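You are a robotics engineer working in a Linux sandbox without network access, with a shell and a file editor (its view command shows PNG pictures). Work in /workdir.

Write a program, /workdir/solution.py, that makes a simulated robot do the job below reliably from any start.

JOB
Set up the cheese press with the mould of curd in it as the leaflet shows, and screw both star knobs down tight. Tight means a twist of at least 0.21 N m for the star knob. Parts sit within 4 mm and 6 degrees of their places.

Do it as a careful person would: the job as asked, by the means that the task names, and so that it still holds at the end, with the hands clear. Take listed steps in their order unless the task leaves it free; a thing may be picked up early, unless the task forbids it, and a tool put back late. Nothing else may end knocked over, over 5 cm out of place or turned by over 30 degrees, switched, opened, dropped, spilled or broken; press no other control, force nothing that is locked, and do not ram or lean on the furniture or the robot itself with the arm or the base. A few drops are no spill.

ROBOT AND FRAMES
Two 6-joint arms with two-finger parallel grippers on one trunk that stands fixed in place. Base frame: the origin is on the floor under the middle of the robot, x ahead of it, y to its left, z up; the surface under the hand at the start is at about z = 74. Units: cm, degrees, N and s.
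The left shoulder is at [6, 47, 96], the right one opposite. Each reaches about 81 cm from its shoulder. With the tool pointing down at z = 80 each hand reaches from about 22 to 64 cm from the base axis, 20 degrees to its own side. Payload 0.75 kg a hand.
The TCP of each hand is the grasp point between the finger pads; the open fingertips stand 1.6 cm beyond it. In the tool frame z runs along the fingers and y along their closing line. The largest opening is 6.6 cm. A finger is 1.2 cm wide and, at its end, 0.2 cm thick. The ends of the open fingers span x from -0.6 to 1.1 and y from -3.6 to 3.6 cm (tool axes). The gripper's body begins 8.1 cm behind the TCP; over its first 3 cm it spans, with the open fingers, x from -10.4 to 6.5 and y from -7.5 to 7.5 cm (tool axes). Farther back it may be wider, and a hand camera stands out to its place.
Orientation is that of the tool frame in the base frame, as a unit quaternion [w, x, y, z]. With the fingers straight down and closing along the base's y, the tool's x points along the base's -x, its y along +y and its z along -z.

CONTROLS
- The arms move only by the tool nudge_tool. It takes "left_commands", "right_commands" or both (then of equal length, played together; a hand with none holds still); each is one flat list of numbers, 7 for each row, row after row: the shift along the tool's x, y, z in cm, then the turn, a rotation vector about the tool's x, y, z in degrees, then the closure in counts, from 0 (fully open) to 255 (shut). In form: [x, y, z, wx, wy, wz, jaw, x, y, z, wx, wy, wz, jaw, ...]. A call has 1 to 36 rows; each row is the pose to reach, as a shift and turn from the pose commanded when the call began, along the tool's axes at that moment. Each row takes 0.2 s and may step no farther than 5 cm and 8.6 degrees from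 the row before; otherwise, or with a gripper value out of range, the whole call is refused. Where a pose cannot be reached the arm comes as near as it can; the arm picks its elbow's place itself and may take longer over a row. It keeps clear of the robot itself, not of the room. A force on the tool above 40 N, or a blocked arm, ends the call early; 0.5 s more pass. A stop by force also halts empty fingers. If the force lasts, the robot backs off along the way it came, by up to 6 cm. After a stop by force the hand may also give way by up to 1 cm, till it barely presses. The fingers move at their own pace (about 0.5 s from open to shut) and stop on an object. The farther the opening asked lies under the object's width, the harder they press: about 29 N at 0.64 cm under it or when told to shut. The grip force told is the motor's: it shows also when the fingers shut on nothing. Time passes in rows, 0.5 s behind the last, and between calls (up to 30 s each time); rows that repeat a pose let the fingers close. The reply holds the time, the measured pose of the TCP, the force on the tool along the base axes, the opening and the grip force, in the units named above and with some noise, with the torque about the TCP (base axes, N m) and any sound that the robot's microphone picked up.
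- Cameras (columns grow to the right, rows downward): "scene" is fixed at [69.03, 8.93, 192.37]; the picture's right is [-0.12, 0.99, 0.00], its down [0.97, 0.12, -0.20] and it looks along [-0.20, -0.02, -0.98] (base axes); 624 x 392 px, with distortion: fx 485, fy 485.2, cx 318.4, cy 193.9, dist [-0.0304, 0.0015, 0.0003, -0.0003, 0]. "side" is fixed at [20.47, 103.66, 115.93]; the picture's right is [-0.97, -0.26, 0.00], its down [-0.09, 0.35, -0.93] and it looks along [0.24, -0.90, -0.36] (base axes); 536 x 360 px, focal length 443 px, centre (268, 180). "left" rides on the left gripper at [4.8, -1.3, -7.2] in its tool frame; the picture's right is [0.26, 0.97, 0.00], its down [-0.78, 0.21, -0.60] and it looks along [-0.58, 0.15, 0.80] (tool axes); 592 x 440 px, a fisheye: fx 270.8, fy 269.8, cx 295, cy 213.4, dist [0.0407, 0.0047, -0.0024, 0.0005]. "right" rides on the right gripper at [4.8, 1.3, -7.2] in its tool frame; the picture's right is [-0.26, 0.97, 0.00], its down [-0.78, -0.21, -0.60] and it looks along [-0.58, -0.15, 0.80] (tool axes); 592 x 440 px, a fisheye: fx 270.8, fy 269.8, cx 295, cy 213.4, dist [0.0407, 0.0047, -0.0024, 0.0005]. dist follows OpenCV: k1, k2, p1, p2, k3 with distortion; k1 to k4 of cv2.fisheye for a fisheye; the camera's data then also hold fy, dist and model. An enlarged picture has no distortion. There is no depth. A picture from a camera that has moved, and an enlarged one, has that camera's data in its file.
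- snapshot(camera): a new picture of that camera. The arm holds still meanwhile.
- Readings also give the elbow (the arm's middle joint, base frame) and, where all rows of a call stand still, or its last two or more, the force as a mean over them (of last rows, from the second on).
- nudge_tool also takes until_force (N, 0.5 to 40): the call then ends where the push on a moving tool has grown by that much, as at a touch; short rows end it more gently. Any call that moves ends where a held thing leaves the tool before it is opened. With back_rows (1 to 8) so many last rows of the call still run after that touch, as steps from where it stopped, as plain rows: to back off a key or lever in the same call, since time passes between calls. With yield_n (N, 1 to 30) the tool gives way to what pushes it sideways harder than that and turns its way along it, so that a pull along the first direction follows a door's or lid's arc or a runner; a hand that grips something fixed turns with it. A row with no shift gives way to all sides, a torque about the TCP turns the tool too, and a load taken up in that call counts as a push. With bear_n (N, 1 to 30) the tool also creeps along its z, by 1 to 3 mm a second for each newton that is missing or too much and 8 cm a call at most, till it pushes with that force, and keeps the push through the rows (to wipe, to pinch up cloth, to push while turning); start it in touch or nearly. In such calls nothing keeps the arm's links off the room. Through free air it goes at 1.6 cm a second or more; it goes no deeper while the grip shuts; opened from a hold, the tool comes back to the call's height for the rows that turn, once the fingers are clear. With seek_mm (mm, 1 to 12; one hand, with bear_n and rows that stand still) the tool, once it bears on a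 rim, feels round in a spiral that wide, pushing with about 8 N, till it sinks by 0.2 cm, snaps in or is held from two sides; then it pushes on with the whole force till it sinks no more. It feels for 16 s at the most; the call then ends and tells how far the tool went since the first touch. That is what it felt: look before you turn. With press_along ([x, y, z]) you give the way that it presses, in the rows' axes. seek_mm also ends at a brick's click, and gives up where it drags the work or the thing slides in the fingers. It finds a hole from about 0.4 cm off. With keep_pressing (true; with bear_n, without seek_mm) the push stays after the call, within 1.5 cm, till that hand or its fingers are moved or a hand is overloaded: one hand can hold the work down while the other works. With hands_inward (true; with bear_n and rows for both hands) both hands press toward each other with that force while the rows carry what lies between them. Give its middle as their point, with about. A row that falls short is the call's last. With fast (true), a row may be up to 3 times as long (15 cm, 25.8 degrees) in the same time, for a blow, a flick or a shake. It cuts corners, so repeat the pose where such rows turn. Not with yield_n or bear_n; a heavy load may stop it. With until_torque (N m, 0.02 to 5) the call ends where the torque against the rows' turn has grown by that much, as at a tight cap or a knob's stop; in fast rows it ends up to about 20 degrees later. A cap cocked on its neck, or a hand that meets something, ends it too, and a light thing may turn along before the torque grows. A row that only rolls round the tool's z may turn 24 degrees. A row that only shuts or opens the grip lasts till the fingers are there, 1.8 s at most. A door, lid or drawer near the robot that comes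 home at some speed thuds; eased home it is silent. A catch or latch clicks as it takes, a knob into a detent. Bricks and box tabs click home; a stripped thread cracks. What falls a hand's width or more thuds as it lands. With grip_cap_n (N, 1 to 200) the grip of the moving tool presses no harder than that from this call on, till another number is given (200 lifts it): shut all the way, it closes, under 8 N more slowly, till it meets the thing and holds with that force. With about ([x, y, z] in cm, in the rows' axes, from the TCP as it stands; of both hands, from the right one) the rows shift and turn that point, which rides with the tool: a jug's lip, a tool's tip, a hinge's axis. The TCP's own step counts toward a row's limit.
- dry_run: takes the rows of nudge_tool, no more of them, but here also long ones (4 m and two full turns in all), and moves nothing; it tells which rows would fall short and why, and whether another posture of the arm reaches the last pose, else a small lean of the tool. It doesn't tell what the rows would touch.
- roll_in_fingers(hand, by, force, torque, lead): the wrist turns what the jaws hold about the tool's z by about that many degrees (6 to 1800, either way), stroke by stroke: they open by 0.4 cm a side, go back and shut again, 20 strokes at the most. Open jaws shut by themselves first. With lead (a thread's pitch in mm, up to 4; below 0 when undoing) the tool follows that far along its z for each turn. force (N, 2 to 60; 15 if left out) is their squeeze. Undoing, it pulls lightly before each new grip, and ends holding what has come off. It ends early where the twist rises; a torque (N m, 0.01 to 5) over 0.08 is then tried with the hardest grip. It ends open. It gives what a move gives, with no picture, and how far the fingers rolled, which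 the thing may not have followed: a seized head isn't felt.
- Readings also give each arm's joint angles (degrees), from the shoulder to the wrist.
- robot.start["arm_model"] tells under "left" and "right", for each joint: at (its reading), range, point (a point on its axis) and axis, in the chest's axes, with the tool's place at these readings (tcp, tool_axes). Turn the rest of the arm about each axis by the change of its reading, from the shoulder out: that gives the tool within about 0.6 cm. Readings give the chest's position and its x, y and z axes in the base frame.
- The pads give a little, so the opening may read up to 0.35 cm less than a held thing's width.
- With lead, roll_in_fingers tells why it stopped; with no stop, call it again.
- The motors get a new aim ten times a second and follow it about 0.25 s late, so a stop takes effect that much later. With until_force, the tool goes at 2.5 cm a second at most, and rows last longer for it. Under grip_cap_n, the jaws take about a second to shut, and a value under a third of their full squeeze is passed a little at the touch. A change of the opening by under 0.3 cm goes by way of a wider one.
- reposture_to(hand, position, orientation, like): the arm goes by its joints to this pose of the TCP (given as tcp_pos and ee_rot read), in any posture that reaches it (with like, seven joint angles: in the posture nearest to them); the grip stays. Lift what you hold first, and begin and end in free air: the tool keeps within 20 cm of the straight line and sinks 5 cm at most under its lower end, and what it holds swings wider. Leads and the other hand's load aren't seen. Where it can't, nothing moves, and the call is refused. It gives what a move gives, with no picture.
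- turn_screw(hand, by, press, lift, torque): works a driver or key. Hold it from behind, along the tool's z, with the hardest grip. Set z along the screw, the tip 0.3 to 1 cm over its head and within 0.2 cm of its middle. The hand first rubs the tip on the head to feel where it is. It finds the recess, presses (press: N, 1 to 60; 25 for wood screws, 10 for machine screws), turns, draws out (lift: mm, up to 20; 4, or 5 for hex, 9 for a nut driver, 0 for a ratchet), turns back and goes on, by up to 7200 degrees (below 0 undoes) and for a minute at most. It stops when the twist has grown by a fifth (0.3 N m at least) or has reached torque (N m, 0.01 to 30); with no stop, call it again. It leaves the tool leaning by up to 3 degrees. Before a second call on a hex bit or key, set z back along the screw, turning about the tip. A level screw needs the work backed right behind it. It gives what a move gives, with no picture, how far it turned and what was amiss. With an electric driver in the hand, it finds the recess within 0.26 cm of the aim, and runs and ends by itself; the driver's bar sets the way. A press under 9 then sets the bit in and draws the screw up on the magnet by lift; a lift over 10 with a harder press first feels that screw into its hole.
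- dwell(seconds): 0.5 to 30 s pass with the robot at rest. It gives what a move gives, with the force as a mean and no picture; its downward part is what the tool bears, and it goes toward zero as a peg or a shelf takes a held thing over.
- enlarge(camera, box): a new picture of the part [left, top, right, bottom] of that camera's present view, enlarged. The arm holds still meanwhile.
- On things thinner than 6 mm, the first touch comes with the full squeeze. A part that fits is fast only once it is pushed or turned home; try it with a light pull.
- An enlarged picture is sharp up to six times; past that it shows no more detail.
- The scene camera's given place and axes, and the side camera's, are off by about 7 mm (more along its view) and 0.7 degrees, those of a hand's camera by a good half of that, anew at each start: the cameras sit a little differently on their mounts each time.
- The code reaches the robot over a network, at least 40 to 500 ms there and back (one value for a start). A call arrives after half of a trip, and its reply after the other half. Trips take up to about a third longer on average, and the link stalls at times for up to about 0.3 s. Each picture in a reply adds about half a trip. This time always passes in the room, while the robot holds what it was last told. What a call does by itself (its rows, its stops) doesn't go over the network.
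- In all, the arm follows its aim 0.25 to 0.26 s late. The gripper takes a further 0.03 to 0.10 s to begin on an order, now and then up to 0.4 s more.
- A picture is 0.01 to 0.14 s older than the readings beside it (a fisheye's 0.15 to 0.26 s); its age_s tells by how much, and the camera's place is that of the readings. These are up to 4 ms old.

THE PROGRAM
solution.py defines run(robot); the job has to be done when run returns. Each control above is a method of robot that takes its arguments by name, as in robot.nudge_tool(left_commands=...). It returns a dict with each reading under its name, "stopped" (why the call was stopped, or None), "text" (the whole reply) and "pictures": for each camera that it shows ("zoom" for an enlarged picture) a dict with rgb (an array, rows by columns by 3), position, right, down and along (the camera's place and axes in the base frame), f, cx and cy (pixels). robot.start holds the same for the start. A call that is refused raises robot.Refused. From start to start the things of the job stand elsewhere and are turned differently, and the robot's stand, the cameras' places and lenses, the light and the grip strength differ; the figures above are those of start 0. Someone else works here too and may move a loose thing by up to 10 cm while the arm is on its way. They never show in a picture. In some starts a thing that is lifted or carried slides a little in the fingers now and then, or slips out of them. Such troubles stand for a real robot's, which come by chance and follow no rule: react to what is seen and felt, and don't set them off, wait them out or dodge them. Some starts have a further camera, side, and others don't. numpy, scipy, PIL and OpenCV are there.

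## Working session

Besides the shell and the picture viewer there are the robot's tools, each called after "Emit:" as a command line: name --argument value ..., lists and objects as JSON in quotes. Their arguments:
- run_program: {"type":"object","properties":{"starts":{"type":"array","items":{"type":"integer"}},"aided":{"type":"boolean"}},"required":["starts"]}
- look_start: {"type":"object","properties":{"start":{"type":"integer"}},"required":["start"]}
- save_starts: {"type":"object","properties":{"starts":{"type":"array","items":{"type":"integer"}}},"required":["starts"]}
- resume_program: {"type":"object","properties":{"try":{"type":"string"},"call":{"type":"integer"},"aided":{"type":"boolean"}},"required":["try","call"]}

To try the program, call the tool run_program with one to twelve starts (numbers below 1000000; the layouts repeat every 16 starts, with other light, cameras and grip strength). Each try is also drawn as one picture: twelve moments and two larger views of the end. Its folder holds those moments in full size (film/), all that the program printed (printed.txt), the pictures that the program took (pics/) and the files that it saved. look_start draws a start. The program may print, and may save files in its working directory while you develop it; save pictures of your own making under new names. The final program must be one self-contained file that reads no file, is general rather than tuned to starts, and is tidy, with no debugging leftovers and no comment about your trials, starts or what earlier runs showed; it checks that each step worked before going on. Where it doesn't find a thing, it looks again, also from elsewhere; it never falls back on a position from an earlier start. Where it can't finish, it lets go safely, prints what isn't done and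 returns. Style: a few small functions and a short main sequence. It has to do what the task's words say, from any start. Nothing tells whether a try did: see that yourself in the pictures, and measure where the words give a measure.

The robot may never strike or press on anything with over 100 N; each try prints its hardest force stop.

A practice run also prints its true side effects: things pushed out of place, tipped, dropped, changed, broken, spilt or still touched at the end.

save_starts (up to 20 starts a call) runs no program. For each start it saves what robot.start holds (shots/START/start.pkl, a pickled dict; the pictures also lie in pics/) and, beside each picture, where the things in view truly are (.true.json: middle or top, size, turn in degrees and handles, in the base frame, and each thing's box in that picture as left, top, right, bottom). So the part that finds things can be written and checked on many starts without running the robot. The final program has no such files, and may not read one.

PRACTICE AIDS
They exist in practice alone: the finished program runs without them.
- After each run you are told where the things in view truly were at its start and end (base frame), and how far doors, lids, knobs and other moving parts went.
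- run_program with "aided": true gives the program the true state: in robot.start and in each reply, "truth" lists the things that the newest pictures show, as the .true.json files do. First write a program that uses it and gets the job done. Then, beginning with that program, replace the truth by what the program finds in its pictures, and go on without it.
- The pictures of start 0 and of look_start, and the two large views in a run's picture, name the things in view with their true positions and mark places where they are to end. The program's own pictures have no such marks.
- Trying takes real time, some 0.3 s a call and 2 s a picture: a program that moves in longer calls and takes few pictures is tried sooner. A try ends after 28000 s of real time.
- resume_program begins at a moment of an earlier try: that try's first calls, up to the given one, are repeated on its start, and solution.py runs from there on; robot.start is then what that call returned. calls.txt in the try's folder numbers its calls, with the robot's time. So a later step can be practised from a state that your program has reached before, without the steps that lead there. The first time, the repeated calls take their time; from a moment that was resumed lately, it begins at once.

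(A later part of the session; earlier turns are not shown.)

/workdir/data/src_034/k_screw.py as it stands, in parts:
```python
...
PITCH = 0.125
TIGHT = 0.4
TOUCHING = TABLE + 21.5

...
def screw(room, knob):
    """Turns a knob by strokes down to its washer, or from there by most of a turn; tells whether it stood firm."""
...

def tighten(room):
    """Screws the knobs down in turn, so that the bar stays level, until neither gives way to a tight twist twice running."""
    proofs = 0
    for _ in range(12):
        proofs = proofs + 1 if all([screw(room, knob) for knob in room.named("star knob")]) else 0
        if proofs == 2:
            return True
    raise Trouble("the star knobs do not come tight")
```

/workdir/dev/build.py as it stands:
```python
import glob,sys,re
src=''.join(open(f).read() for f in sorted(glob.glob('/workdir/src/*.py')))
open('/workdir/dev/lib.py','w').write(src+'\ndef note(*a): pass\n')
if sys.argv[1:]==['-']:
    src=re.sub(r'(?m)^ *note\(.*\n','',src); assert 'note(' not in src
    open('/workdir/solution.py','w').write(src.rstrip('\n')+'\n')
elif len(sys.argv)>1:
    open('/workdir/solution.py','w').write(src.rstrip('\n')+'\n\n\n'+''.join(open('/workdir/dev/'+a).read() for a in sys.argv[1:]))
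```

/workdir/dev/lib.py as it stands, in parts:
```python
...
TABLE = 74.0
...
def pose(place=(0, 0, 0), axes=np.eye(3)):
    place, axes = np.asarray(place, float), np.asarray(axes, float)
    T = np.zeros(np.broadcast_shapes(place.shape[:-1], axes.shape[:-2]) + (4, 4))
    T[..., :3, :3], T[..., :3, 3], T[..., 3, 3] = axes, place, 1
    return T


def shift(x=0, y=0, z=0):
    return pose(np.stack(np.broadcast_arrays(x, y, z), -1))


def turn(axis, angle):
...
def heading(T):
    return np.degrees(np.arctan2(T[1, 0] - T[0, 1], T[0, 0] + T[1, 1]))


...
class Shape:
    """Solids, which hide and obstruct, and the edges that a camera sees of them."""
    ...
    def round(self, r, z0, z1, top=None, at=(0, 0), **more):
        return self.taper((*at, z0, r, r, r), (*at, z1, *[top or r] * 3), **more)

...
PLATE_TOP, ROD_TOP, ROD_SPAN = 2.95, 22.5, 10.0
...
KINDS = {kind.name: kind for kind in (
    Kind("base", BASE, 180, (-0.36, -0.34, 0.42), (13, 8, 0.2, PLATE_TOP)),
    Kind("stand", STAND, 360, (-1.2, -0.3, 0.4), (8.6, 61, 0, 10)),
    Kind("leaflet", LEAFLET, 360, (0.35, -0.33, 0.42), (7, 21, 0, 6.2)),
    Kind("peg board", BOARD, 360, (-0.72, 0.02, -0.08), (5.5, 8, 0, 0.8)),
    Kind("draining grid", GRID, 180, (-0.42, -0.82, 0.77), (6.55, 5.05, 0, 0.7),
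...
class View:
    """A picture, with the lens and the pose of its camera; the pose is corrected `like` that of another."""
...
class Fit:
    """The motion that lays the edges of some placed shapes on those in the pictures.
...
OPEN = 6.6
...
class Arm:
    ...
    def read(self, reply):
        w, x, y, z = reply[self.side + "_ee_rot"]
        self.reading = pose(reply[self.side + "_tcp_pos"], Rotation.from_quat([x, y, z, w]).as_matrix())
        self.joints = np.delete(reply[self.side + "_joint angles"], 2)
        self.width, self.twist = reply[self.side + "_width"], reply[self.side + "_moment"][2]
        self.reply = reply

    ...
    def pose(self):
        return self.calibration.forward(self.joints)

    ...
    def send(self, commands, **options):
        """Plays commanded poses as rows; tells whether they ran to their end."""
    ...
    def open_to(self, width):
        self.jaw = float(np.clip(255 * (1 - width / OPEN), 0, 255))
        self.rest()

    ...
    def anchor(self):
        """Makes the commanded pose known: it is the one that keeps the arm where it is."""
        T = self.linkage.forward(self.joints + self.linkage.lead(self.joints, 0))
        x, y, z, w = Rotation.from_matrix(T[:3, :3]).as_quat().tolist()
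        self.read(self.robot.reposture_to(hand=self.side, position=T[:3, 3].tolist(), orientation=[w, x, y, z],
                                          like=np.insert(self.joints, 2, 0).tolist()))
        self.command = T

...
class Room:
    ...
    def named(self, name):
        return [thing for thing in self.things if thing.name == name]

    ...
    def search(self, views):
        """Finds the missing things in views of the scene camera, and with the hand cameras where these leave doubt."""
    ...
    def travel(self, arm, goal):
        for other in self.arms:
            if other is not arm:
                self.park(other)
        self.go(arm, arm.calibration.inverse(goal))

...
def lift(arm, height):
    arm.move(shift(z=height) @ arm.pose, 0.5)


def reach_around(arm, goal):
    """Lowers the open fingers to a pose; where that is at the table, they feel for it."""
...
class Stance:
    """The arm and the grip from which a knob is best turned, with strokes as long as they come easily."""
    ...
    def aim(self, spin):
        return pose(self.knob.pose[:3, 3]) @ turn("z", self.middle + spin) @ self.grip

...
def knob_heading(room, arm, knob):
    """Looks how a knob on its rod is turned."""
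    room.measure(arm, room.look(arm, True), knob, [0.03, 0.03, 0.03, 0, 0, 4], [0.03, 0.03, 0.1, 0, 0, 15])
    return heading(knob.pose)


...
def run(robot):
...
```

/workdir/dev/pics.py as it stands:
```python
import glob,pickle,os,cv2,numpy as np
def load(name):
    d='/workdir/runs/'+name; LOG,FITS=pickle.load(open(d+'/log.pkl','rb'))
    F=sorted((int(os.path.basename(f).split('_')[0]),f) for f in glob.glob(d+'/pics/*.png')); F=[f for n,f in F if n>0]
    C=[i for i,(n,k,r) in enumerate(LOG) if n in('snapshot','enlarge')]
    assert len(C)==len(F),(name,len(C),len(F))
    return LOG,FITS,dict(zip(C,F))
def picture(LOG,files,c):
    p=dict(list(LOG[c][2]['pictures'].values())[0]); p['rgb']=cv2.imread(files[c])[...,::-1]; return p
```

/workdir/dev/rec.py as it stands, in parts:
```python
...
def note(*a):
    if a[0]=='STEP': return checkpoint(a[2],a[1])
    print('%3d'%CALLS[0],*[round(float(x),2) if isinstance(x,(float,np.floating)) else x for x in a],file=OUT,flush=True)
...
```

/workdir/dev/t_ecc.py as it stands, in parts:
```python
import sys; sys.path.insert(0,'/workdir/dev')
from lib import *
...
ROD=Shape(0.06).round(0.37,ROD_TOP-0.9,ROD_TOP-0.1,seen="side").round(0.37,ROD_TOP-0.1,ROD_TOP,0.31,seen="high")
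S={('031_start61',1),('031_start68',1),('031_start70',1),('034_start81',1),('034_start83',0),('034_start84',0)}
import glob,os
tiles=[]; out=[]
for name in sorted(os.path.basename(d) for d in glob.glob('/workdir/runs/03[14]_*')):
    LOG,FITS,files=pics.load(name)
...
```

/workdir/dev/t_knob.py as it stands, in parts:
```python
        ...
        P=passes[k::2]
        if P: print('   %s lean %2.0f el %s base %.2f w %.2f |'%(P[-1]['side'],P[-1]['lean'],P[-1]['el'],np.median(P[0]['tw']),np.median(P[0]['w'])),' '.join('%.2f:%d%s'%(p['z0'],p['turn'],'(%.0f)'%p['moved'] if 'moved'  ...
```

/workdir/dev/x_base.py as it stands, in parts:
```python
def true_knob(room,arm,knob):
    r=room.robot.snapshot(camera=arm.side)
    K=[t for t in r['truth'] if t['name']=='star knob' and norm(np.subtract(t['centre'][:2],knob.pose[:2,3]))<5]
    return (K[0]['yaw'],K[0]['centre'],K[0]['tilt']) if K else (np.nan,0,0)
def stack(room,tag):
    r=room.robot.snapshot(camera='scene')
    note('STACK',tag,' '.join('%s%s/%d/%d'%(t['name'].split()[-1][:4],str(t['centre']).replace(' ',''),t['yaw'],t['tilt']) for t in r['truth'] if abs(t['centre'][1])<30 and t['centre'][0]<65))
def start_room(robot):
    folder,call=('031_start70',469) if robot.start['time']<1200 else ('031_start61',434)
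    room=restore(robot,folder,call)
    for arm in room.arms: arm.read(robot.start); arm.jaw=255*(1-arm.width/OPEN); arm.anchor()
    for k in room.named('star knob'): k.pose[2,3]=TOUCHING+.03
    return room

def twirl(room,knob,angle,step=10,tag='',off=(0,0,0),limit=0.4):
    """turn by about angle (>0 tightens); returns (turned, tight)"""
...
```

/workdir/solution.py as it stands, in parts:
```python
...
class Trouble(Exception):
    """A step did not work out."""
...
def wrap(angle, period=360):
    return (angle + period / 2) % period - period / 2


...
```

Emit:
resume_program --try "031_start70" --call 661 --aided true

```text
start 70: the program ran to its end; ended at 1180 s after 62 calls; force stops 0; side effects: none; picture: runs/038_start70/film.png
truly, at the start (base frame, cm): press base middle [41.7, -7.6, 85.2], turned -18.0 degrees; whey pan middle [39.1, 13.5, 75.2], turned -100.0 degrees; draining grid middle [55.7, 14.0, 76.1], turned -108.0 degrees; cheese mould middle [37.8, -28.7, 77.6], turned -53.0 degrees; follower middle [30.9, -40.6, 76.0], turned -80.0 degrees; pressing block middle [50.1, -24.7, 76.8], turned -124.0 degrees; cross bar middle [47.1, 31.9, 75.0], turned 171.0 degrees; spring middle [41.9, -41.4, 75.6], turned 126.0 degrees; brass washer middle [56.7, -44.8, 76.0], turned -90.0 degrees; spring middle [59.2, -25.8, 75.6], turned 39.0 degrees; brass washer middle [51.7, -44.8, 76.0], turned -90.0 degrees; star knob middle [77.3, -47.1, 75.1], turned -141.0 degrees; star knob middle [68.4, -28.0, 75.1], turned 41.0 degrees; peg board middle [54.2, -45.3, 75.2], turned -180.0 degrees; leaflet middle [77.5, -1.3, 87.3], turned -97.0 degrees
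truly, at the end (base frame, cm): press base middle [41.7, -7.6, 85.2], turned -18.0 degrees; whey pan middle [41.6, -7.5, 78.3], turned 163.0 degrees; draining grid middle [41.7, -7.6, 79.6], turned 163.0 degrees; cheese mould middle [41.8, -7.5, 81.9], turned -29.0 degrees; follower middle [41.8, -7.4, 85.3], turned -52.0 degrees; pressing block middle [41.8, -7.4, 86.9], turned -97.0 degrees; cross bar middle [41.8, -7.5, 90.8], turned -18.0 degrees; spring middle [51.3, -10.6, 93.4], turned -178.0 degrees; brass washer middle [51.3, -10.7, 95.2], turned -59.0 degrees; star knob middle [51.2, -10.6, 96.6], turned -29.0 degrees; star knob middle [32.2, -4.5, 96.6], turned -93.0 degrees; folded green t-shirt middle [41.2, 75.5, 77.1], turned -89.0 degrees; leaflet middle [77.5, -1.3, 87.3], turned -97.0 degrees; folded green t-shirt middle [41.5, 75.9, 75.0], turned -91.0 degrees; peg board middle [54.1, -45.3, 75.2], turned -180.0 degrees
```

```bash
cd /workdir; grep -E "TWIRL|STACK|FINE|Trace|Error" runs/038_*/log.txt | cut -c1-900
```

```text
491 TWIRL near pulled up asked 110 hand 109.81 true 110.0 tight False (98.0, [32.2, -4.5, 96.6], 0) 14:0.07(-0) 28:0.10(-6) 41:0.06(0) 55:0.07(-1) 69:0.07(-5) 83:0.06(-2) 96:0.08(-4) 110:0.09(-6) |
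491 TWIRL F [30.95 -5.44 95.51]
507 TWIRL near back asked -169.81 hand 169.71 true -169.0 tight False (-93.0, [32.2, -4.5, 96.6], 0) 114:-0.06(3) | 170:-0.05(0) |
531 TWIRL far pushed down asked 150 hand 103.84 true 102.0 tight True (-29.0, [51.2, -10.6, 96.6], 0) 15:0.04(4) 30:0.10(7) 45:0.13(6) | 60:0.09(5) 75:0.14(6) 90:0.25(10) 104:0.47(6) |
```

```bash
cd /workdir; cat > dev/t_tab.py <<'E'
import sys; sys.path.insert(0,'/workdir/dev')
from lib import *
import pics, pickle, re, glob, os, json
ROD=Shape(0.06).round(0.37,ROD_TOP-0.9,ROD_TOP-0.1,seen="side").round(0.37,ROD_TOP-0.1,ROD_TOP,0.31,seen="high")
S={('031_start61',1),('031_start68',1),('031_start70',1),('034_start81',1),('034_start83',0),('034_start84',0)}
rows=[]
for name in sorted(os.path.basename(d) for d in glob.glob('/workdir/runs/03[14]_*')):
    LOG,FITS,files=pics.load(name); L=open(f'/workdir/runs/{name}/log.txt').read().splitlines()
    T=json.load(open('/workdir/shots/%d/pics/000_scene.true.json'%(int(name[9:])%16)))['things']
    tb=[t for t in T if t['name']=='press base'][0]; H=pose([*tb['centre'][:2],TABLE])@turn('z',tb['yaw'])
    B=[f for f in FITS if f[1]=='base']; b=B[-1][2]; flip=np.sign(b[:3,0]@H[:3,0]); b=b@turn('z',90-90*flip)
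    side=lambda p:int(np.sign((inv(b)@np.r_[p,1])[0]))
    order=[]; new=True
    for l in L:
        m=re.match(r' *(\d+) STROKE (\w+)',l)
        if m and new: order.append(side(LOG[int(m[1])][2][m[2]+'_tcp_pos'])); new=False
        if 'FIRM' in l: new=True
    info={-1:{},1:{}}; src={}
    for l in L:
        m=re.match(r' *(\d+) PLAN (spring|washer|star knob) \[(.*?)\] (\w+) lean (\S+) .* to \[(.*?)\]',l)
        if m:
            p,q=[np.array(x.split(),float) for x in(m[3],m[6])]
            tw=[t for t in T if t['name'].endswith(m[2])]; i=int(np.argmin([norm(np.subtract(t['centre'][:2],p[:2])) for t in tw]))
            if norm(np.subtract(tw[i]['centre'][:2],p[:2]))>1.5: i='?'
            if q[2]>85: cur=info[side(q)]; cur[m[2]]=i; cur['arm']=m[4]; cur['lean']=float(m[5]); cur['tries']=0
        m=re.match(r' *(\d+) PULL (\S+) (\S+)',l)
        if m: cur['tries']+=1; cur['pull']=float(m[3]); cur['call']=int(m[1])
        m=re.match(r' *(\d+) LOWER \w+ \[(.*?)\]',l)
        if m and 'cur' in dir() : cur['low']=m[2]
    for kind,z in(('washer',20.95),('spring',17.75)):
        W=[f for f in FITS if f[1]==kind and abs(f[3][2,3]-TABLE-z)<0.5 and abs(f[2][2,3]-TABLE-z)<0.3]; last={side(f[3][:3,3]):f for f in W}
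        for s,f in last.items():
            bb=[x for x in B if x[0]<=f[0]][-1][2]; bb=bb@turn('z',90-90*np.sign(bb[:3,0]@H[:3,0]))
            c=max(k for k in files if k<=f[0]); v=View(pics.picture(LOG,files,c)); v.pose=f[4][0]
            rod=Fit([(ROD,bb@shift(x=s*10))],[.15,.15,0.001,0,0,0],bb@shift(x=s*10),[v]).pose if kind=='washer' else bb@shift(x=s*10); T0=rod@shift(z=z)
            best=max((Fit([(KINDS[kind].shape,T0@shift(*d,0))],[.15,.15,.02,0,0,0],T0,[v]) for d in [(0,0),(.12,0),(-.12,0),(0,.12),(0,-.12)]),key=lambda x:x.match)
            info[s][kind+'e']=(inv(rod)@best.pose)[:2,3]
    for k in(0,1):
        s=order[k]; d=info[s]
        rows.append(('S' if (name,k) in S else '-',name[1:3]+'_'+name[-2:],'yaw %4d'%tb['yaw'],'rod %2d'%s,'tight#',k,'put#',int(d['call']>info[-s]['call']),'ids',d['spring'],d['washer'],d['star knob'],d['arm'][0],'lean %2.0f'%d['lean'],'n',d['tries'],'w %5.2f %5.2f'%tuple(d['washere']),'s %5.2f %5.2f'%tuple(d['springe']),'low',d['low']))
for r in sorted(rows,key=lambda r:r[0]!='S'): print(*r)
E
cd dev && python3 t_tab.py
```

```text
S 31_61 yaw   14 rod  1 tight# 1 put# 1 ids ? ? ? r lean 50 n 1 w  0.00 -0.00 s -0.10 -0.10 low -0.02  0.    0.06
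S 31_68 yaw  179 rod -1 tight# 1 put# 1 ids ? ? ? r lean 35 n 1 w  0.05  0.06 s  0.05  0.04 low -0.04 -0.09 -0.02
S 31_70 yaw  -18 rod  1 tight# 1 put# 0 ids 0 ? 0 r lean 45 n 1 w  0.12 -0.00 s -0.01  0.02 low -0.02  0.03  0.05
S 34_81 yaw    5 rod -1 tight# 1 put# 0 ids 0 1 0 r lean  0 n 1 w -0.13 -0.04 s -0.04 -0.04 low -0.05 -0.04  0.14
S 34_83 yaw -168 rod -1 tight# 0 put# 1 ids ? 1 0 r lean 25 n 1 w  0.02 -0.03 s -0.06 -0.03 low -0.05  0.09  0.09
S 34_84 yaw  179 rod -1 tight# 0 put# 1 ids 0 0 1 r lean 35 n 1 w  0.07 -0.07 s  0.04 -0.05 low -0.02 -0.03 -0.03
- 31_59 yaw  -21 rod -1 tight# 0 put# 1 ids 1 0 ? l lean  0 n 1 w -0.04  0.04 s -0.08  0.11 low -0.06 -0.03  0.02
- 31_59 yaw  -21 rod  1 tight# 1 put# 0 ids 0 1 ? l lean 40 n 1 w  0.02 -0.04 s  0.02 -0.09 low -0.04  0.06 -0.03
- 31_61 yaw   14 rod -1 tight# 0 put# 0 ids ? ? ? r lean  0 n 1 w  0.03 -0.02 s  0.08  0.12 low -0.1  -0.03  0.15
- 31_64 yaw  -95 rod  1 tight# 0 put# 0 ids ? ? ? r lean 45 n 1 w -0.01 -0.07 s -0.02  0.08 low 0.08 0.07 0.37
- 31_64 yaw  -95 rod -1 tight# 1 put# 1 ids ? ? ? l lean 40 n 1 w  0.03 -0.13 s -0.00  0.03 low  0.07 -0.    0.28
- 31_65 yaw    5 rod  1 tight# 0 put# 1 ids 1 1 1 r lean 40 n 2 w -0.01 -0.02 s -0.10 -0.06 low -0.15 -0.09  0.11
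- 31_65 yaw    5 rod -1 tight# 1 put# 0 ids 0 0 0 r lean  0 n 1 w  0.06 -0.10 s  0.02  0.15 low -0.22 -0.02  0.04
- 31_66 yaw  -88 rod  1 tight# 0 put# 0 ids 0 0 1 r lean 15 n 1 w -0.02  0.06 s -0.11  0.11 low  0.01 -0.01  0.05
- 31_66 yaw  -88 rod -1 tight# 1 put# 1 ids 1 1 0 r lean 50 n 1 w  0.05 -0.18 s  0.10 -0.07 low -0.04  0.    0.09
- 31_67 yaw -168 rod  1 tight# 0 put# 0 ids 1 0 1 r lean  0 n 1 w -0.05  0.01 s -0.05 -0.16 low -0.06  0.02 -0.05
- 31_67 yaw -168 rod -1 tight# 1 put# 1 ids ? 1 0 r lean 25 n 1 w  0.04  0.08 s  0.02  0.04 low -0.09 -0.07  0.28
- 31_68 yaw  179 rod  1 tight# 0 put# 0 ids ? ? ? r lean  0 n 1 w  0.03 -0.13 s -0.00  0.22 low 0.   0.   0.08
- 31_70 yaw  -18 rod -1 tight# 0 put# 1 ids 1 0 1 r lean 25 n 1 w -0.07 -0.10 s -0.03 -0.01 low 0.06 0.   0.24
- 31_71 yaw -145 rod  1 tight# 0 put# 0 ids ? ? ? r lean 15 n 1 w -0.09 -0.11 s -0.01 -0.04 low  0.12 -0.07  0.17
- 31_71 yaw -145 rod -1 tight# 1 put# 1 ids ? ? ? r lean 50 n 1 w  0.04  0.03 s -0.05 -0.08 low 0.05 0.09 0.4 
- 31_73 yaw   81 rod  1 tight# 0 put# 1 ids ? 0 ? l lean 15 n 1 w  0.01 -0.10 s -0.02 -0.15 low 0.06 0.09 0.06
- 31_73 yaw   81 rod -1 tight# 1 put# 0 ids 1 1 1 r lean 25 n 1 w  0.11  0.02 s -0.03 -0.05 low 0.16 0.29 0.11
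- 31_74 yaw  -96 rod -1 tight# 0 put# 1 ids 1 1 0 r lean 50 n 1 w -0.01  0.03 s  0.01 -0.00 low -0.04  0.05 -0.11
- 31_74 yaw  -96 rod  1 tight# 1 put# 0 ids 0 0 1 r lean 10 n 1 w  0.03  0.09 s -0.01  0.01 low -0.11 -0.04  0.04
- 31_79 yaw    1 rod  1 tight# 0 put# 1 ids ? ? ? l lean 30 n 1 w -0.03 -0.06 s -0.03 -0.02 low -0.02  0.15  0.06
- 31_79 yaw    1 rod -1 tight# 1 put# 0 ids 0 1 ? l lean 10 n 1 w -0.07 -0.13 s  0.08  0.01 low -0.03 -0.01  0.05
- 34_68 yaw  179 rod  1 tight# 0 put# 0 ids ? ? ? r lean  0 n 1 w  0.02 -0.14 s -0.02  0.06 low  0.07 -0.01  0.04
- 34_68 yaw  179 rod -1 tight# 1 put# 1 ids ? ? ? r lean 35 n 1 w -0.02 -0.02 s -0.01  0.02 low -0.08  0.    0.15
- 34_69 yaw   11 rod  1 tight# 0 put# 1 ids 0 0 0 r lean 35 n 1 w  0.02  0.07 s  0.05  0.04 low  0.01 -0.    0.09
- 34_69 yaw   11 rod -1 tight# 1 put# 0 ids 1 1 1 r lean 25 n 1 w  0.01  0.07 s  0.04 -0.10 low -0.11  0.01  0.04
- 34_72 yaw   89 rod  1 tight# 0 put# 1 ids 0 1 ? l lean 15 n 1 w -0.03  0.03 s -0.07  0.02 low  0.07  0.06 -0.05
- 34_72 yaw   89 rod -1 tight# 1 put# 0 ids 1 0 1 r lean  5 n 1 w -0.08  0.18 s  0.03 -0.07 low 0.09 0.02 0.05
- 34_75 yaw  -21 rod  1 tight# 0 put# 0 ids 0 1 ? l lean 40 n 1 w -0.04 -0.06 s -0.08 -0.17 low 0.07 0.04 0.05
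- 34_75 yaw  -21 rod -1 tight# 1 put# 1 ids 1 0 ? l lean 20 n 1 w -0.05 -0.05 s  0.05  0.13 low  0.11 -0.04  0.18
- 34_76 yaw    2 rod -1 tight# 0 put# 0 ids 1 0 0 r lean 25 n 1 w  0.01 -0.03 s -0.02  0.06 low  0.1  -0.05  0.  
- 34_76 yaw    2 rod  1 tight# 1 put# 1 ids 0 1 1 r lean 20 n 1 w -0.05 -0.10 s -0.15 -0.04 low -0.09  0.04 -0.01
- 34_77 yaw   14 rod -1 tight# 0 put# 0 ids 0 0 0 r lean  0 n 1 w -0.03  0.02 s  0.05  0.01 low -0.06 -0.08  0.13
- 34_77 yaw   14 rod  1 tight# 1 put# 1 ids 1 1 1 r lean 50 n 1 w -0.04 -0.02 s -0.03  0.02 low -0.02  0.03  0.17
- 34_78 yaw  -86 rod -1 tight# 0 put# 1 ids ? ? ? l lean 20 n 1 w  0.05  0.06 s -0.05 -0.07 low -0.08  0.06  0.13
- 34_78 yaw  -86 rod  1 tight# 1 put# 0 ids ? ? ? r lean 45 n 1 w -0.04  0.01 s  0.20  0.09 low 0.05 0.22 0.07
- 34_80 yaw  -95 rod  1 tight# 0 put# 0 ids 0 0 0 r lean 45 n 1 w -0.08 -0.09 s  0.07 -0.03 low  0.19 -0.13  0.36
- 34_80 yaw  -95 rod -1 tight# 1 put# 1 ids 1 ? 1 l lean 40 n 1 w  0.03 -0.03 s -0.06  0.09 low -0.03  0.02 -0.04
- 34_81 yaw    5 rod  1 tight# 0 put# 1 ids 1 0 1 r lean 40 n 2 w -0.12 -0.10 s  0.02  0.02 low  0.05 -0.06  0.07
- 34_82 yaw  -88 rod  1 tight# 0 put# 0 ids ? ? ? r lean 15 n 1 w -0.09  0.07 s -0.17  0.25 low -0.02  0.02  0.07
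- 34_82 yaw  -88 rod -1 tight# 1 put# 1 ids ? ? ? r lean 50 n 1 w -0.00 -0.03 s  0.09  0.01 low -0.04  0.01  0.03
- 34_83 yaw -168 rod  1 tight# 1 put# 0 ids 1 0 1 r lean  0 n 1 w  0.04 -0.08 s  0.06 -0.20 low 0.05 0.02 0.15
- 34_84 yaw  179 rod  1 tight# 1 put# 0 ids 1 1 0 r lean  0 n 1 w  0.07 -0.07 s -0.02 -0.08 low 0.04 0.02 0.08
```

```bash
cd /workdir; cat > dev/x_roll.py <<'E'
def creep(st,step,n,tag,limit=0.5):
    arm=st.arm; R=[]; s0=st.spin; axis=pose((arm.command@inv(st.grip))[:3,3])
    for k in range(n):
        arm.send(np.array([axis@turn('z',-step)@inv(axis)@arm.command]))
        R.append('%.1f:%.2f'%(s0-st.spin,arm.twist))
        if np.sign(step)*arm.twist>limit: break
    note('FINE',tag,' '.join(R),'F',arm.reply[arm.side+'_contact_force'])
def take(room,knob):
    st=Stance(room,knob); arm=st.arm; s=lambda: (heading(knob.pose)-st.middle+30)%60-30
    arm.open_to(st.opening); room.travel(arm,shift(z=3)@st.aim(s())); knob_heading(room,arm,knob)
    reach_around(arm,st.aim(s())); arm.open_to(0); return st
def drop(room,st):
    knob=st.knob; knob.pose=pose(knob.pose[:3,3])@turn('z',st.middle+st.spin)
    st.arm.open_to(st.opening); note('FINE truth',true_knob(room,st.arm,knob)); lift(st.arm,3)
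def main(robot):
    room=start_room(robot); near,far=room.named('star knob')
    twirl(room,near,960,200,'near quick',limit=0.3); stack(room,'near H')
    st=take(room,far); arm=st.arm
    for k in range(3):
        r=robot.roll_in_fingers(hand=arm.side,by=600,force=20,torque=0.3,lead=1.25); note('FINE roll',r['stopped'],' '.join(l for l in r['text'].splitlines() if not l.startswith(('left_','right_','chest','truth')))[:900])
        arm.read(r); arm.jaw=255*(1-arm.width/OPEN); arm.anchor(); note('FINE truth',true_knob(room,arm,far))
        if 'N m' in r['text'] or r['stopped']: break
    arm.open_to(st.opening); lift(arm,3); stack(room,'far rolled')
    far.pose=pose(far.pose[:3,3])@turn('z',true_knob(room,arm,far)[0]+heading(st.knob.pose)*0+OFFS)
    for knob,tag in((far,'far'),(near,'near')):
        st=take(room,knob); creep(st,1.2,5,tag+' tighten'); creep(st,-0.8,12,tag+' undo'); creep(st,1.2,14,tag+' again'); drop(room,st)
    stack(room,'end')
OFFS=0
E
python3 dev/build.py rec.py x_base.py x_roll.py
```

```text
(no output)
```

Emit:
resume_program --try "031_start70" --call 661 --aided true

```text
start 70: the program ran to its end; ended at 1330 s after 149 calls; force stops 0; side effects: none; picture: runs/039_start70/film.png
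truly, at the start (base frame, cm): press base middle [41.7, -7.6, 85.2], turned -18.0 degrees; whey pan middle [39.1, 13.5, 75.2], turned -100.0 degrees; draining grid middle [55.7, 14.0, 76.1], turned -108.0 degrees; cheese mould middle [37.8, -28.7, 77.6], turned -53.0 degrees; follower middle [30.9, -40.6, 76.0], turned -80.0 degrees; pressing block middle [50.1, -24.7, 76.8], turned -124.0 degrees; cross bar middle [47.1, 31.9, 75.0], turned 171.0 degrees; spring middle [41.9, -41.4, 75.6], turned 126.0 degrees; brass washer middle [56.7, -44.8, 76.0], turned -90.0 degrees; spring middle [59.2, -25.8, 75.6], turned 39.0 degrees; brass washer middle [51.7, -44.8, 76.0], turned -90.0 degrees; star knob middle [77.3, -47.1, 75.1], turned -141.0 degrees; star knob middle [68.4, -28.0, 75.1], turned 41.0 degrees; peg board middle [54.2, -45.3, 75.2], turned -180.0 degrees; leaflet middle [77.5, -1.3, 87.3], turned -97.0 degrees
truly, at the end (base frame, cm): press base middle [41.7, -7.6, 85.2], turned -18.0 degrees; whey pan middle [41.7, -7.5, 78.3], turned 163.0 degrees; draining grid middle [41.8, -7.7, 79.6], turned 163.0 degrees; cheese mould middle [41.9, -7.7, 81.8], turned -28.0 degrees; follower middle [41.9, -7.6, 85.2], turned -52.0 degrees; pressing block middle [42.0, -7.6, 86.8], turned -96.0 degrees; cross bar middle [41.8, -7.6, 90.6], turned -18.0 degrees; spring middle [51.3, -10.7, 93.4], turned -178.0 degrees; brass washer middle [32.1, -4.6, 94.9], turned -46.0 degrees; spring middle [32.1, -4.5, 93.0], turned 78.0 degrees; brass washer middle [51.2, -10.7, 95.2], turned -58.0 degrees; star knob middle [51.2, -10.6, 96.6], turned 54.0 degrees; star knob middle [32.2, -4.5, 96.3], turned -43.0 degrees; folded green t-shirt middle [41.2, 75.5,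 77.1], turned -89.0 degrees; folded green t-shirt middle [41.5, 75.9, 75.0], turned -91.0 degrees
```

```bash
cd /workdir; grep -E -A3 "Trace" runs/039_*/log.txt | cut -c1-300; grep -E "TWIRL|STACK|FINE|Error|Trouble" runs/039_*/log.txt | cut -c1-1100
```

```text
514 TWIRL near quick asked 960 hand 959.43 true 959.0 tight False (-31.0, [32.2, -4.5, 96.3], 0) 120:0.04(2) | 240:0.07(1) | 360:0.07(-4) | 479:0.09(-1) | 600:0.05(-5) | 719:0.10(-6) | 839:0.10(1) | 959:0.13(-1) |
515 STACK near H base[41.7,-7.6,85.2]/-18/0 pan[41.6,-7.5,78.3]/163/0 grid[41.8,-7.6,79.6]/163/0 moul[41.8,-7.6,81.8]/-28/0 foll[41.8,-7.5,85.2]/-52/0 bloc[41.9,-7.5,86.8]/-96/1 bar[41.8,-7.6,90.6]/-17/1 spri[51.3,-10.7,93.4]/-177/1 wash[32.1,-4.6,94.9]/-45/0 spri[32.1,-4.5,93.0]/78/0 wash[51.3,-10.7,95.2]/-57/0 knob[51.2,-10.6,96.6]/73/0 knob[32.2,-4.5,96.3]/-31/0
527 FINE roll the grip shut on nothing time: 1251.5 fingers rolled: 7.0 strokes: 1 stopped: the grip shut on nothing
529 FINE truth (67.0, [51.2, -10.6, 96.6], 0)
532 STACK far rolled base[41.7,-7.6,85.2]/-18/0 pan[41.7,-7.5,78.3]/163/0 grid[41.8,-7.6,79.6]/163/0 moul[41.9,-7.6,81.8]/-28/0 foll[41.9,-7.5,85.2]/-52/0 bloc[41.9,-7.5,86.8]/-96/1 bar[41.8,-7.6,90.6]/-17/1 spri[51.3,-10.6,93.4]/-177/1 wash[51.2,-10.6,95.2]/-58/0 knob[51.2,-10.6,96.6]/67/0 knob[32.2,-4.5,96.3]/-31/0
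546 FINE far tighten 0.9:0.09 2.1:0.06 3.2:0.08 4.3:0.05 5.4:0.07 F [-0.6, -2.4, 0.8]
558 FINE far undo 0.1:-0.05 -0.8:-0.04 -1.4:-0.05 -2.4:-0.07 -3.4:-0.02 -3.7:-0.03 -4.7:-0.02 -5.8:-0.08 -6.2:-0.10 -7.2:-0.06 -7.6:-0.04 -8.6:-0.07 F [-0.9, -1.5, 3.4]
572 FINE far again 0.5:0.07 1.6:0.04 2.7:0.06 4.3:0.08 5.2:0.05 6.3:0.07 7.3:0.03 8.6:0.09 10.1:0.07 11.2:0.13 12.4:0.07 13.4:0.12 14.4:0.09 15.6:0.13 F [-2.1, -2.3, 2.4]
574 FINE truth (54.0, [51.2, -10.6, 96.6], 0)
588 FINE near tighten 0.4:0.11 1.3:0.11 2.4:0.12 3.9:0.13 5.2:0.17 F [2.0, 1.7, 9.7]
600 FINE near undo 0.1:0.01 -0.5:-0.08 -1.0:-0.08 -2.1:-0.09 -2.8:-0.09 -3.5:-0.06 -4.6:-0.07 -5.2:-0.08 -5.9:-0.11 -6.7:-0.10 -7.6:-0.03 -8.4:-0.05 F [0.4, -0.7, 5.8]
614 FINE near again 0.1:0.07 1.3:0.13 2.4:0.07 3.5:0.13 4.8:0.12 5.9:0.10 7.3:0.12 8.5:0.13 9.4:0.11 10.8:0.12 11.8:0.14 13.2:0.12 14.3:0.16 15.4:0.17 F [0.7, 2.4, 7.1]
616 FINE truth (-43.0, [32.2, -4.5, 96.3], 0)
618 STACK end base[41.7,-7.6,85.2]/-18/0 pan[41.7,-7.5,78.3]/163/0 grid[41.8,-7.7,79.6]/163/0 moul[41.9,-7.7,81.8]/-28/0 foll[41.9,-7.6,85.2]/-52/0 bloc[42.0,-7.6,86.8]/-96/1 bar[41.8,-7.6,90.6]/-18/1 spri[51.3,-10.7,93.4]/-178/1 wash[32.1,-4.6,94.9]/-46/0 spri[32.1,-4.5,93.0]/78/0 wash[51.2,-10.7,95.2]/-58/0 knob[51.2,-10.6,96.6]/54/0 knob[32.2,-4.5,96.3]/-43/0
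```

```bash
cd /workdir
diff -rq src data/src_034; grep -n "jaw\|PROBE\|settled\|moved" runs/039_start70/log.txt | sed -n '/^[0-9]*:52[0-9]/p' | cut -c1-200; grep -n "roll_in" runs/039_start70/calls.txt | cut -c1-300
```

```text
41:520   fit star knob match 0.19 n 140 moved [-0.04  0.    0.02  0.    0.   -2.94] sd [0.01 0.01 0.01 0.   0.   0.37]
42:520   fit star knob match 0.92 n 134 moved [-0.02  0.04 -0.01  0.    0.   18.38] sd [0.01 0.   0.01 0.   0.   0.14]
43:520   fit star knob match 0.93 n 134 moved [ -0.03   0.04  -0.     0.     0.   -21.59] sd [0.01 0.   0.01 0.   0.   0.14]
44:520   fit star knob match 0.91 n 143 moved [-0.03  0.03 -0.01  0.    0.   -1.58] sd [0.01 0.   0.01 0.   0.   0.14]
45:521   moved [-0.12 -0.03 -0.02 -0.12  0.22  0.12] F [-0.3, -0.6, 0.5]
46:521   settled [-0.12 -0.03 -0.02 -0.12  0.22  0.12]
47:522   moved [-0.13  0.06 -0.1   0.   -0.06  0.15] F [0.8, 0.7, 2.2]
48:525   settled [ 0.01  0.05  0.09  0.06  0.   -0.11]
49:526   jaw 0 -> 3.17
719:719 1251.5 s roll_in_fingers
```

```bash
cd /workdir; python3 - <<'E'
import re,glob,numpy as np
for d in sorted(glob.glob('runs/034_*')):
    k=0; P=[]; run=[[],[]]; stop=[[],[]]
    for l in open(d+'/log.txt'):
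        m=re.search(r'PROBE (\S+) (\S+)',l)
        if m: P.append(float(m[2]))
        m=re.search(r'FIRM (\w+) (\w+) (\S+)',l)
        if m:
            if m[1]=='False': run[k]+=P
            elif float(m[3])>100 and m[2]=='False': run[k]+=P[:-4]
            if m[1]=='True': stop[k].append(P[-3:])
            P=[]; k=1-k
    print(d[-2:],' || '.join('run max %.2f | %s'%(max(run[k]),' '.join('/'.join('%.2f'%x for x in s) for s in stop[k])) for k in(0,1)))
E
grep -n "def twist" -A5 src/g_arm.py; grep -n "^import\|^from" src/a_geometry.py
```

```text
68 run max 0.14 | 0.14/0.24/0.51 0.22/0.50 0.24/0.47 || run max 0.20 | 0.30/0.37/0.43 0.28/0.54 0.33/0.57
69 run max 0.14 | 0.17/0.11/0.54 0.28/0.75 0.44 || run max 0.21 | 0.18/0.22/0.51 0.49 0.41
72 run max 0.17 | 0.15/0.14/0.59 0.43 0.43 || run max 0.13 | 0.23/0.24/0.67 0.42 0.53
75 run max 0.15 | 0.32/0.27/0.82 0.44 || run max 0.09 | 0.17/0.16/0.58 0.43
76 run max 0.14 | 0.16/0.23/0.48 0.44 0.45 || run max 0.20 | 0.20/0.19/0.57 0.42 0.58
77 run max 0.16 | 0.15/0.18/0.52 0.50 0.46 || run max 0.21 | 0.18/0.17/0.51 0.43 0.49
78 run max 0.12 | 0.19/0.40/0.54 0.41 0.34/0.65 || run max 0.24 | 0.17/0.13/0.48 0.36/0.69 0.35/0.71
80 run max 0.17 | 0.18/0.15/0.54 0.29/0.75 0.45 || run max 0.19 | 0.16/0.22/0.51 0.40/0.71 0.43
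81 run max 0.26 | 0.28/0.30/0.45 0.12/0.43 0.18/0.53 0.15/0.47 || run max 0.34 | 0.24/0.40/0.46 0.23/0.43 0.22/0.17/0.41 0.20/0.17/0.44 0.16/0.48 0.16/0.50
82 run max 0.19 | 0.15/0.34/0.47 0.31/0.60 0.32/0.58 || run max 0.19 | 0.16/0.38/0.56 0.31/0.69 0.30/0.62
83 run max 0.11 | 0.35/0.27/0.41 0.28/0.60 0.05/0.38/0.53 0.12/0.33/0.57 || run max 0.13 | 0.12/0.34/0.65 0.29/0.62 0.30/0.62
84 run max 0.12 | 0.14/0.33/0.43 0.29/0.49 0.38/0.47 0.43 || run max 0.11 | 0.11/0.10/0.42 0.35/0.63 0.34/0.62
6:import itertools
7:from collections import Counter
8:from contextlib import suppress
9:from functools import cached_property, lru_cache
11:import cv2
12:import numpy as np
13:from numpy.linalg import inv, norm
14:from scipy.optimize import least_squares
15:from scipy.spatial.transform import Rotation
```

```bash
cd /workdir; python3 - <<'E'
p='src/k_screw.py'; s=open(p).read()
i=s.index('def tighten(room):')
s=s[:i]+'''def tighten(room):
    """Screws the knobs down in turn, so that the bar stays level, until they have stood firm three times running."""
    proofs = 0
    for knob in room.named("star knob") * 12:
        proofs = proofs + 1 if screw(room, knob) else 0
        if proofs == 3:
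            return True
    raise Trouble("the star knobs do not come tight")


'''
s=s.replace('TIGHT = 0.4\n','TIGHT = 0.35\n')
open(p,'w').write(s)
E
python3 dev/build.py -; cp -r src data/src_040; cp solution.py data/solution_040.py; wc solution.py; grep -c "note(" solution.py; grep -nE "open\(|pickle|truth|/workdir" solution.py; awk 'length>128' solution.py | wc -l; python3 -c "import solution; print(solution.run)"; python3 -m pyflakes solution.py 2>&1 | head; sed -n '/^# -* screwing/,$p' solution.py | sed -n '28,100p'
```

```text
 1824 11135 88138 solution.py
0
0
<function run at 0x7fabb06d0040>
python3.13: No module named pyflakes

    def aim(self, spin):
        return pose(self.knob.pose[:3, 3]) @ turn("z", self.middle + spin) @ self.grip

    def swing(self, spin, *more, **options):
        return self.arm.follow(self.arm.calibration.inverse(self.aim(np.linspace(self.spin, spin, 31))), *more, **options)

    def stroke(self):
        """Grips the knob and turns it to the end of the swing, near its seat step by step; stops when it feels tight."""
        self.arm.open_to(0)
        if self.arm.width < 2.5:
            raise Trouble("a star knob is not in the fingers")
        if self.knob.pose[2, 3] > TOUCHING + 0.15 and self.swing(-self.reach, 0.9, False, until_torque=0.3):
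            return False
        for spin in np.arange(self.spin - 10, min(-self.reach - 5, self.spin - 11), -10):
            self.swing(spin, 0.6, False)
            if self.arm.twist > TIGHT:
                return True
        return False


def knob_heading(room, arm, knob):
    """Looks how a knob on its rod is turned."""
    room.measure(arm, room.look(arm, True), knob, [0.03, 0.03, 0.03, 0, 0, 4], [0.03, 0.03, 0.1, 0, 0, 15])
    return heading(knob.pose)


def screw(room, knob):
    """Turns a knob by strokes down to its washer, or from there by most of a turn; tells whether it stood firm."""
    stance, angle = Stance(room, knob), max(300, 360 * (knob.pose[2, 3] - TOUCHING) / PITCH)
    arm, turned, tight = stance.arm, 0.0, False
    arm.open_to(stance.opening)
    room.travel(arm, shift(z=3) @ stance.aim(stance.flats))
    before = knob_heading(room, arm, knob)
    reach_around(arm, stance.aim(stance.flats))
    while turned < angle and not tight:
        if turned:
            stance.swing(stance.flats)
            arm.settle(stance.aim(stance.flats), inv(stance.grip), level=0.2, height=0.35)
        tight = stance.stroke()
        step = max(stance.flats - stance.spin, 0.1)
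        knob.pose, turned = shift(z=-PITCH * step / 360) @ knob.pose @ turn("z", -step), turned + step
        arm.open_to(stance.opening)
        if norm(arm.miss(stance.aim(stance.spin), inv(stance.grip))[:2]) > 0.8:
            raise Trouble("the hand has strayed from a star knob")
    lift(arm, 3)
    if tight and knob.pose[2, 3] > TOUCHING + 0.3:
        raise Trouble("a star knob jams before it is down")
    firm = tight and abs(wrap(knob_heading(room, arm, knob) - before, 60)) < 6
    return firm


def tighten(room):
    """Screws the knobs down in turn, so that the bar stays level, until they have stood firm three times running."""
    proofs = 0
    for knob in room.named("star knob") * 12:
        proofs = proofs + 1 if screw(room, knob) else 0
        if proofs == 3:
            return True
    raise Trouble("the star knobs do not come tight")


# ---------------------------------------------------------------- the job

# The leaflet's steps: the part, its places along the base, the height of its foot, and how far above that it meets its guides.
RODS = (-ROD_SPAN, ROD_SPAN)
STEPS = [("whey pan", [0], 3.1, 1.3), ("draining grid", [0], 3.5, 2.1), ("mould", [0], 4.3, 3.5),
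         ("follower", [0], 9.3, 2.1), ("pressing block", [0], 10.1, 3.3), ("cross bar", [0], 15.75, 7.1),
         ("spring", RODS, 17.75, 4.75), ("washer", RODS, 20.95, 1.55), ("star knob", RODS, 22.05, 0.45)]


def persist(room, step, *arguments):
    """Repeats a step until it has worked; after any trouble it first empties the hands and looks around anew."""
```

```bash
cd /workdir; python3 - <<'E'
p='src/k_screw.py'; s=open(p).read()
a=s.index('    firm = tight and'); b=s.index('    return firm\n')+len('    return firm\n')
s=s[:a]+'    return tight and abs(wrap(knob_heading(room, arm, knob) - before, 60)) < 6\n'+s[b:]
open(p,'w').write(s)
E
python3 dev/build.py -; rm -r data/src_040; cp -r src data/src_040; cp solution.py data/solution_040.py; python3 -c "import solution; print(solution.run)"; grep -n -B3 -A3 "knob_heading(room, arm, knob) - before" solution.py
```

```text
<function run at 0x7fb6de5b4040>
1749-    lift(arm, 3)
1750-    if tight and knob.pose[2, 3] > TOUCHING + 0.3:
1751-        raise Trouble("a star knob jams before it is down")
1752:    return tight and abs(wrap(knob_heading(room, arm, knob) - before, 60)) < 6
1753-
1754-
1755-def tighten(room):
```

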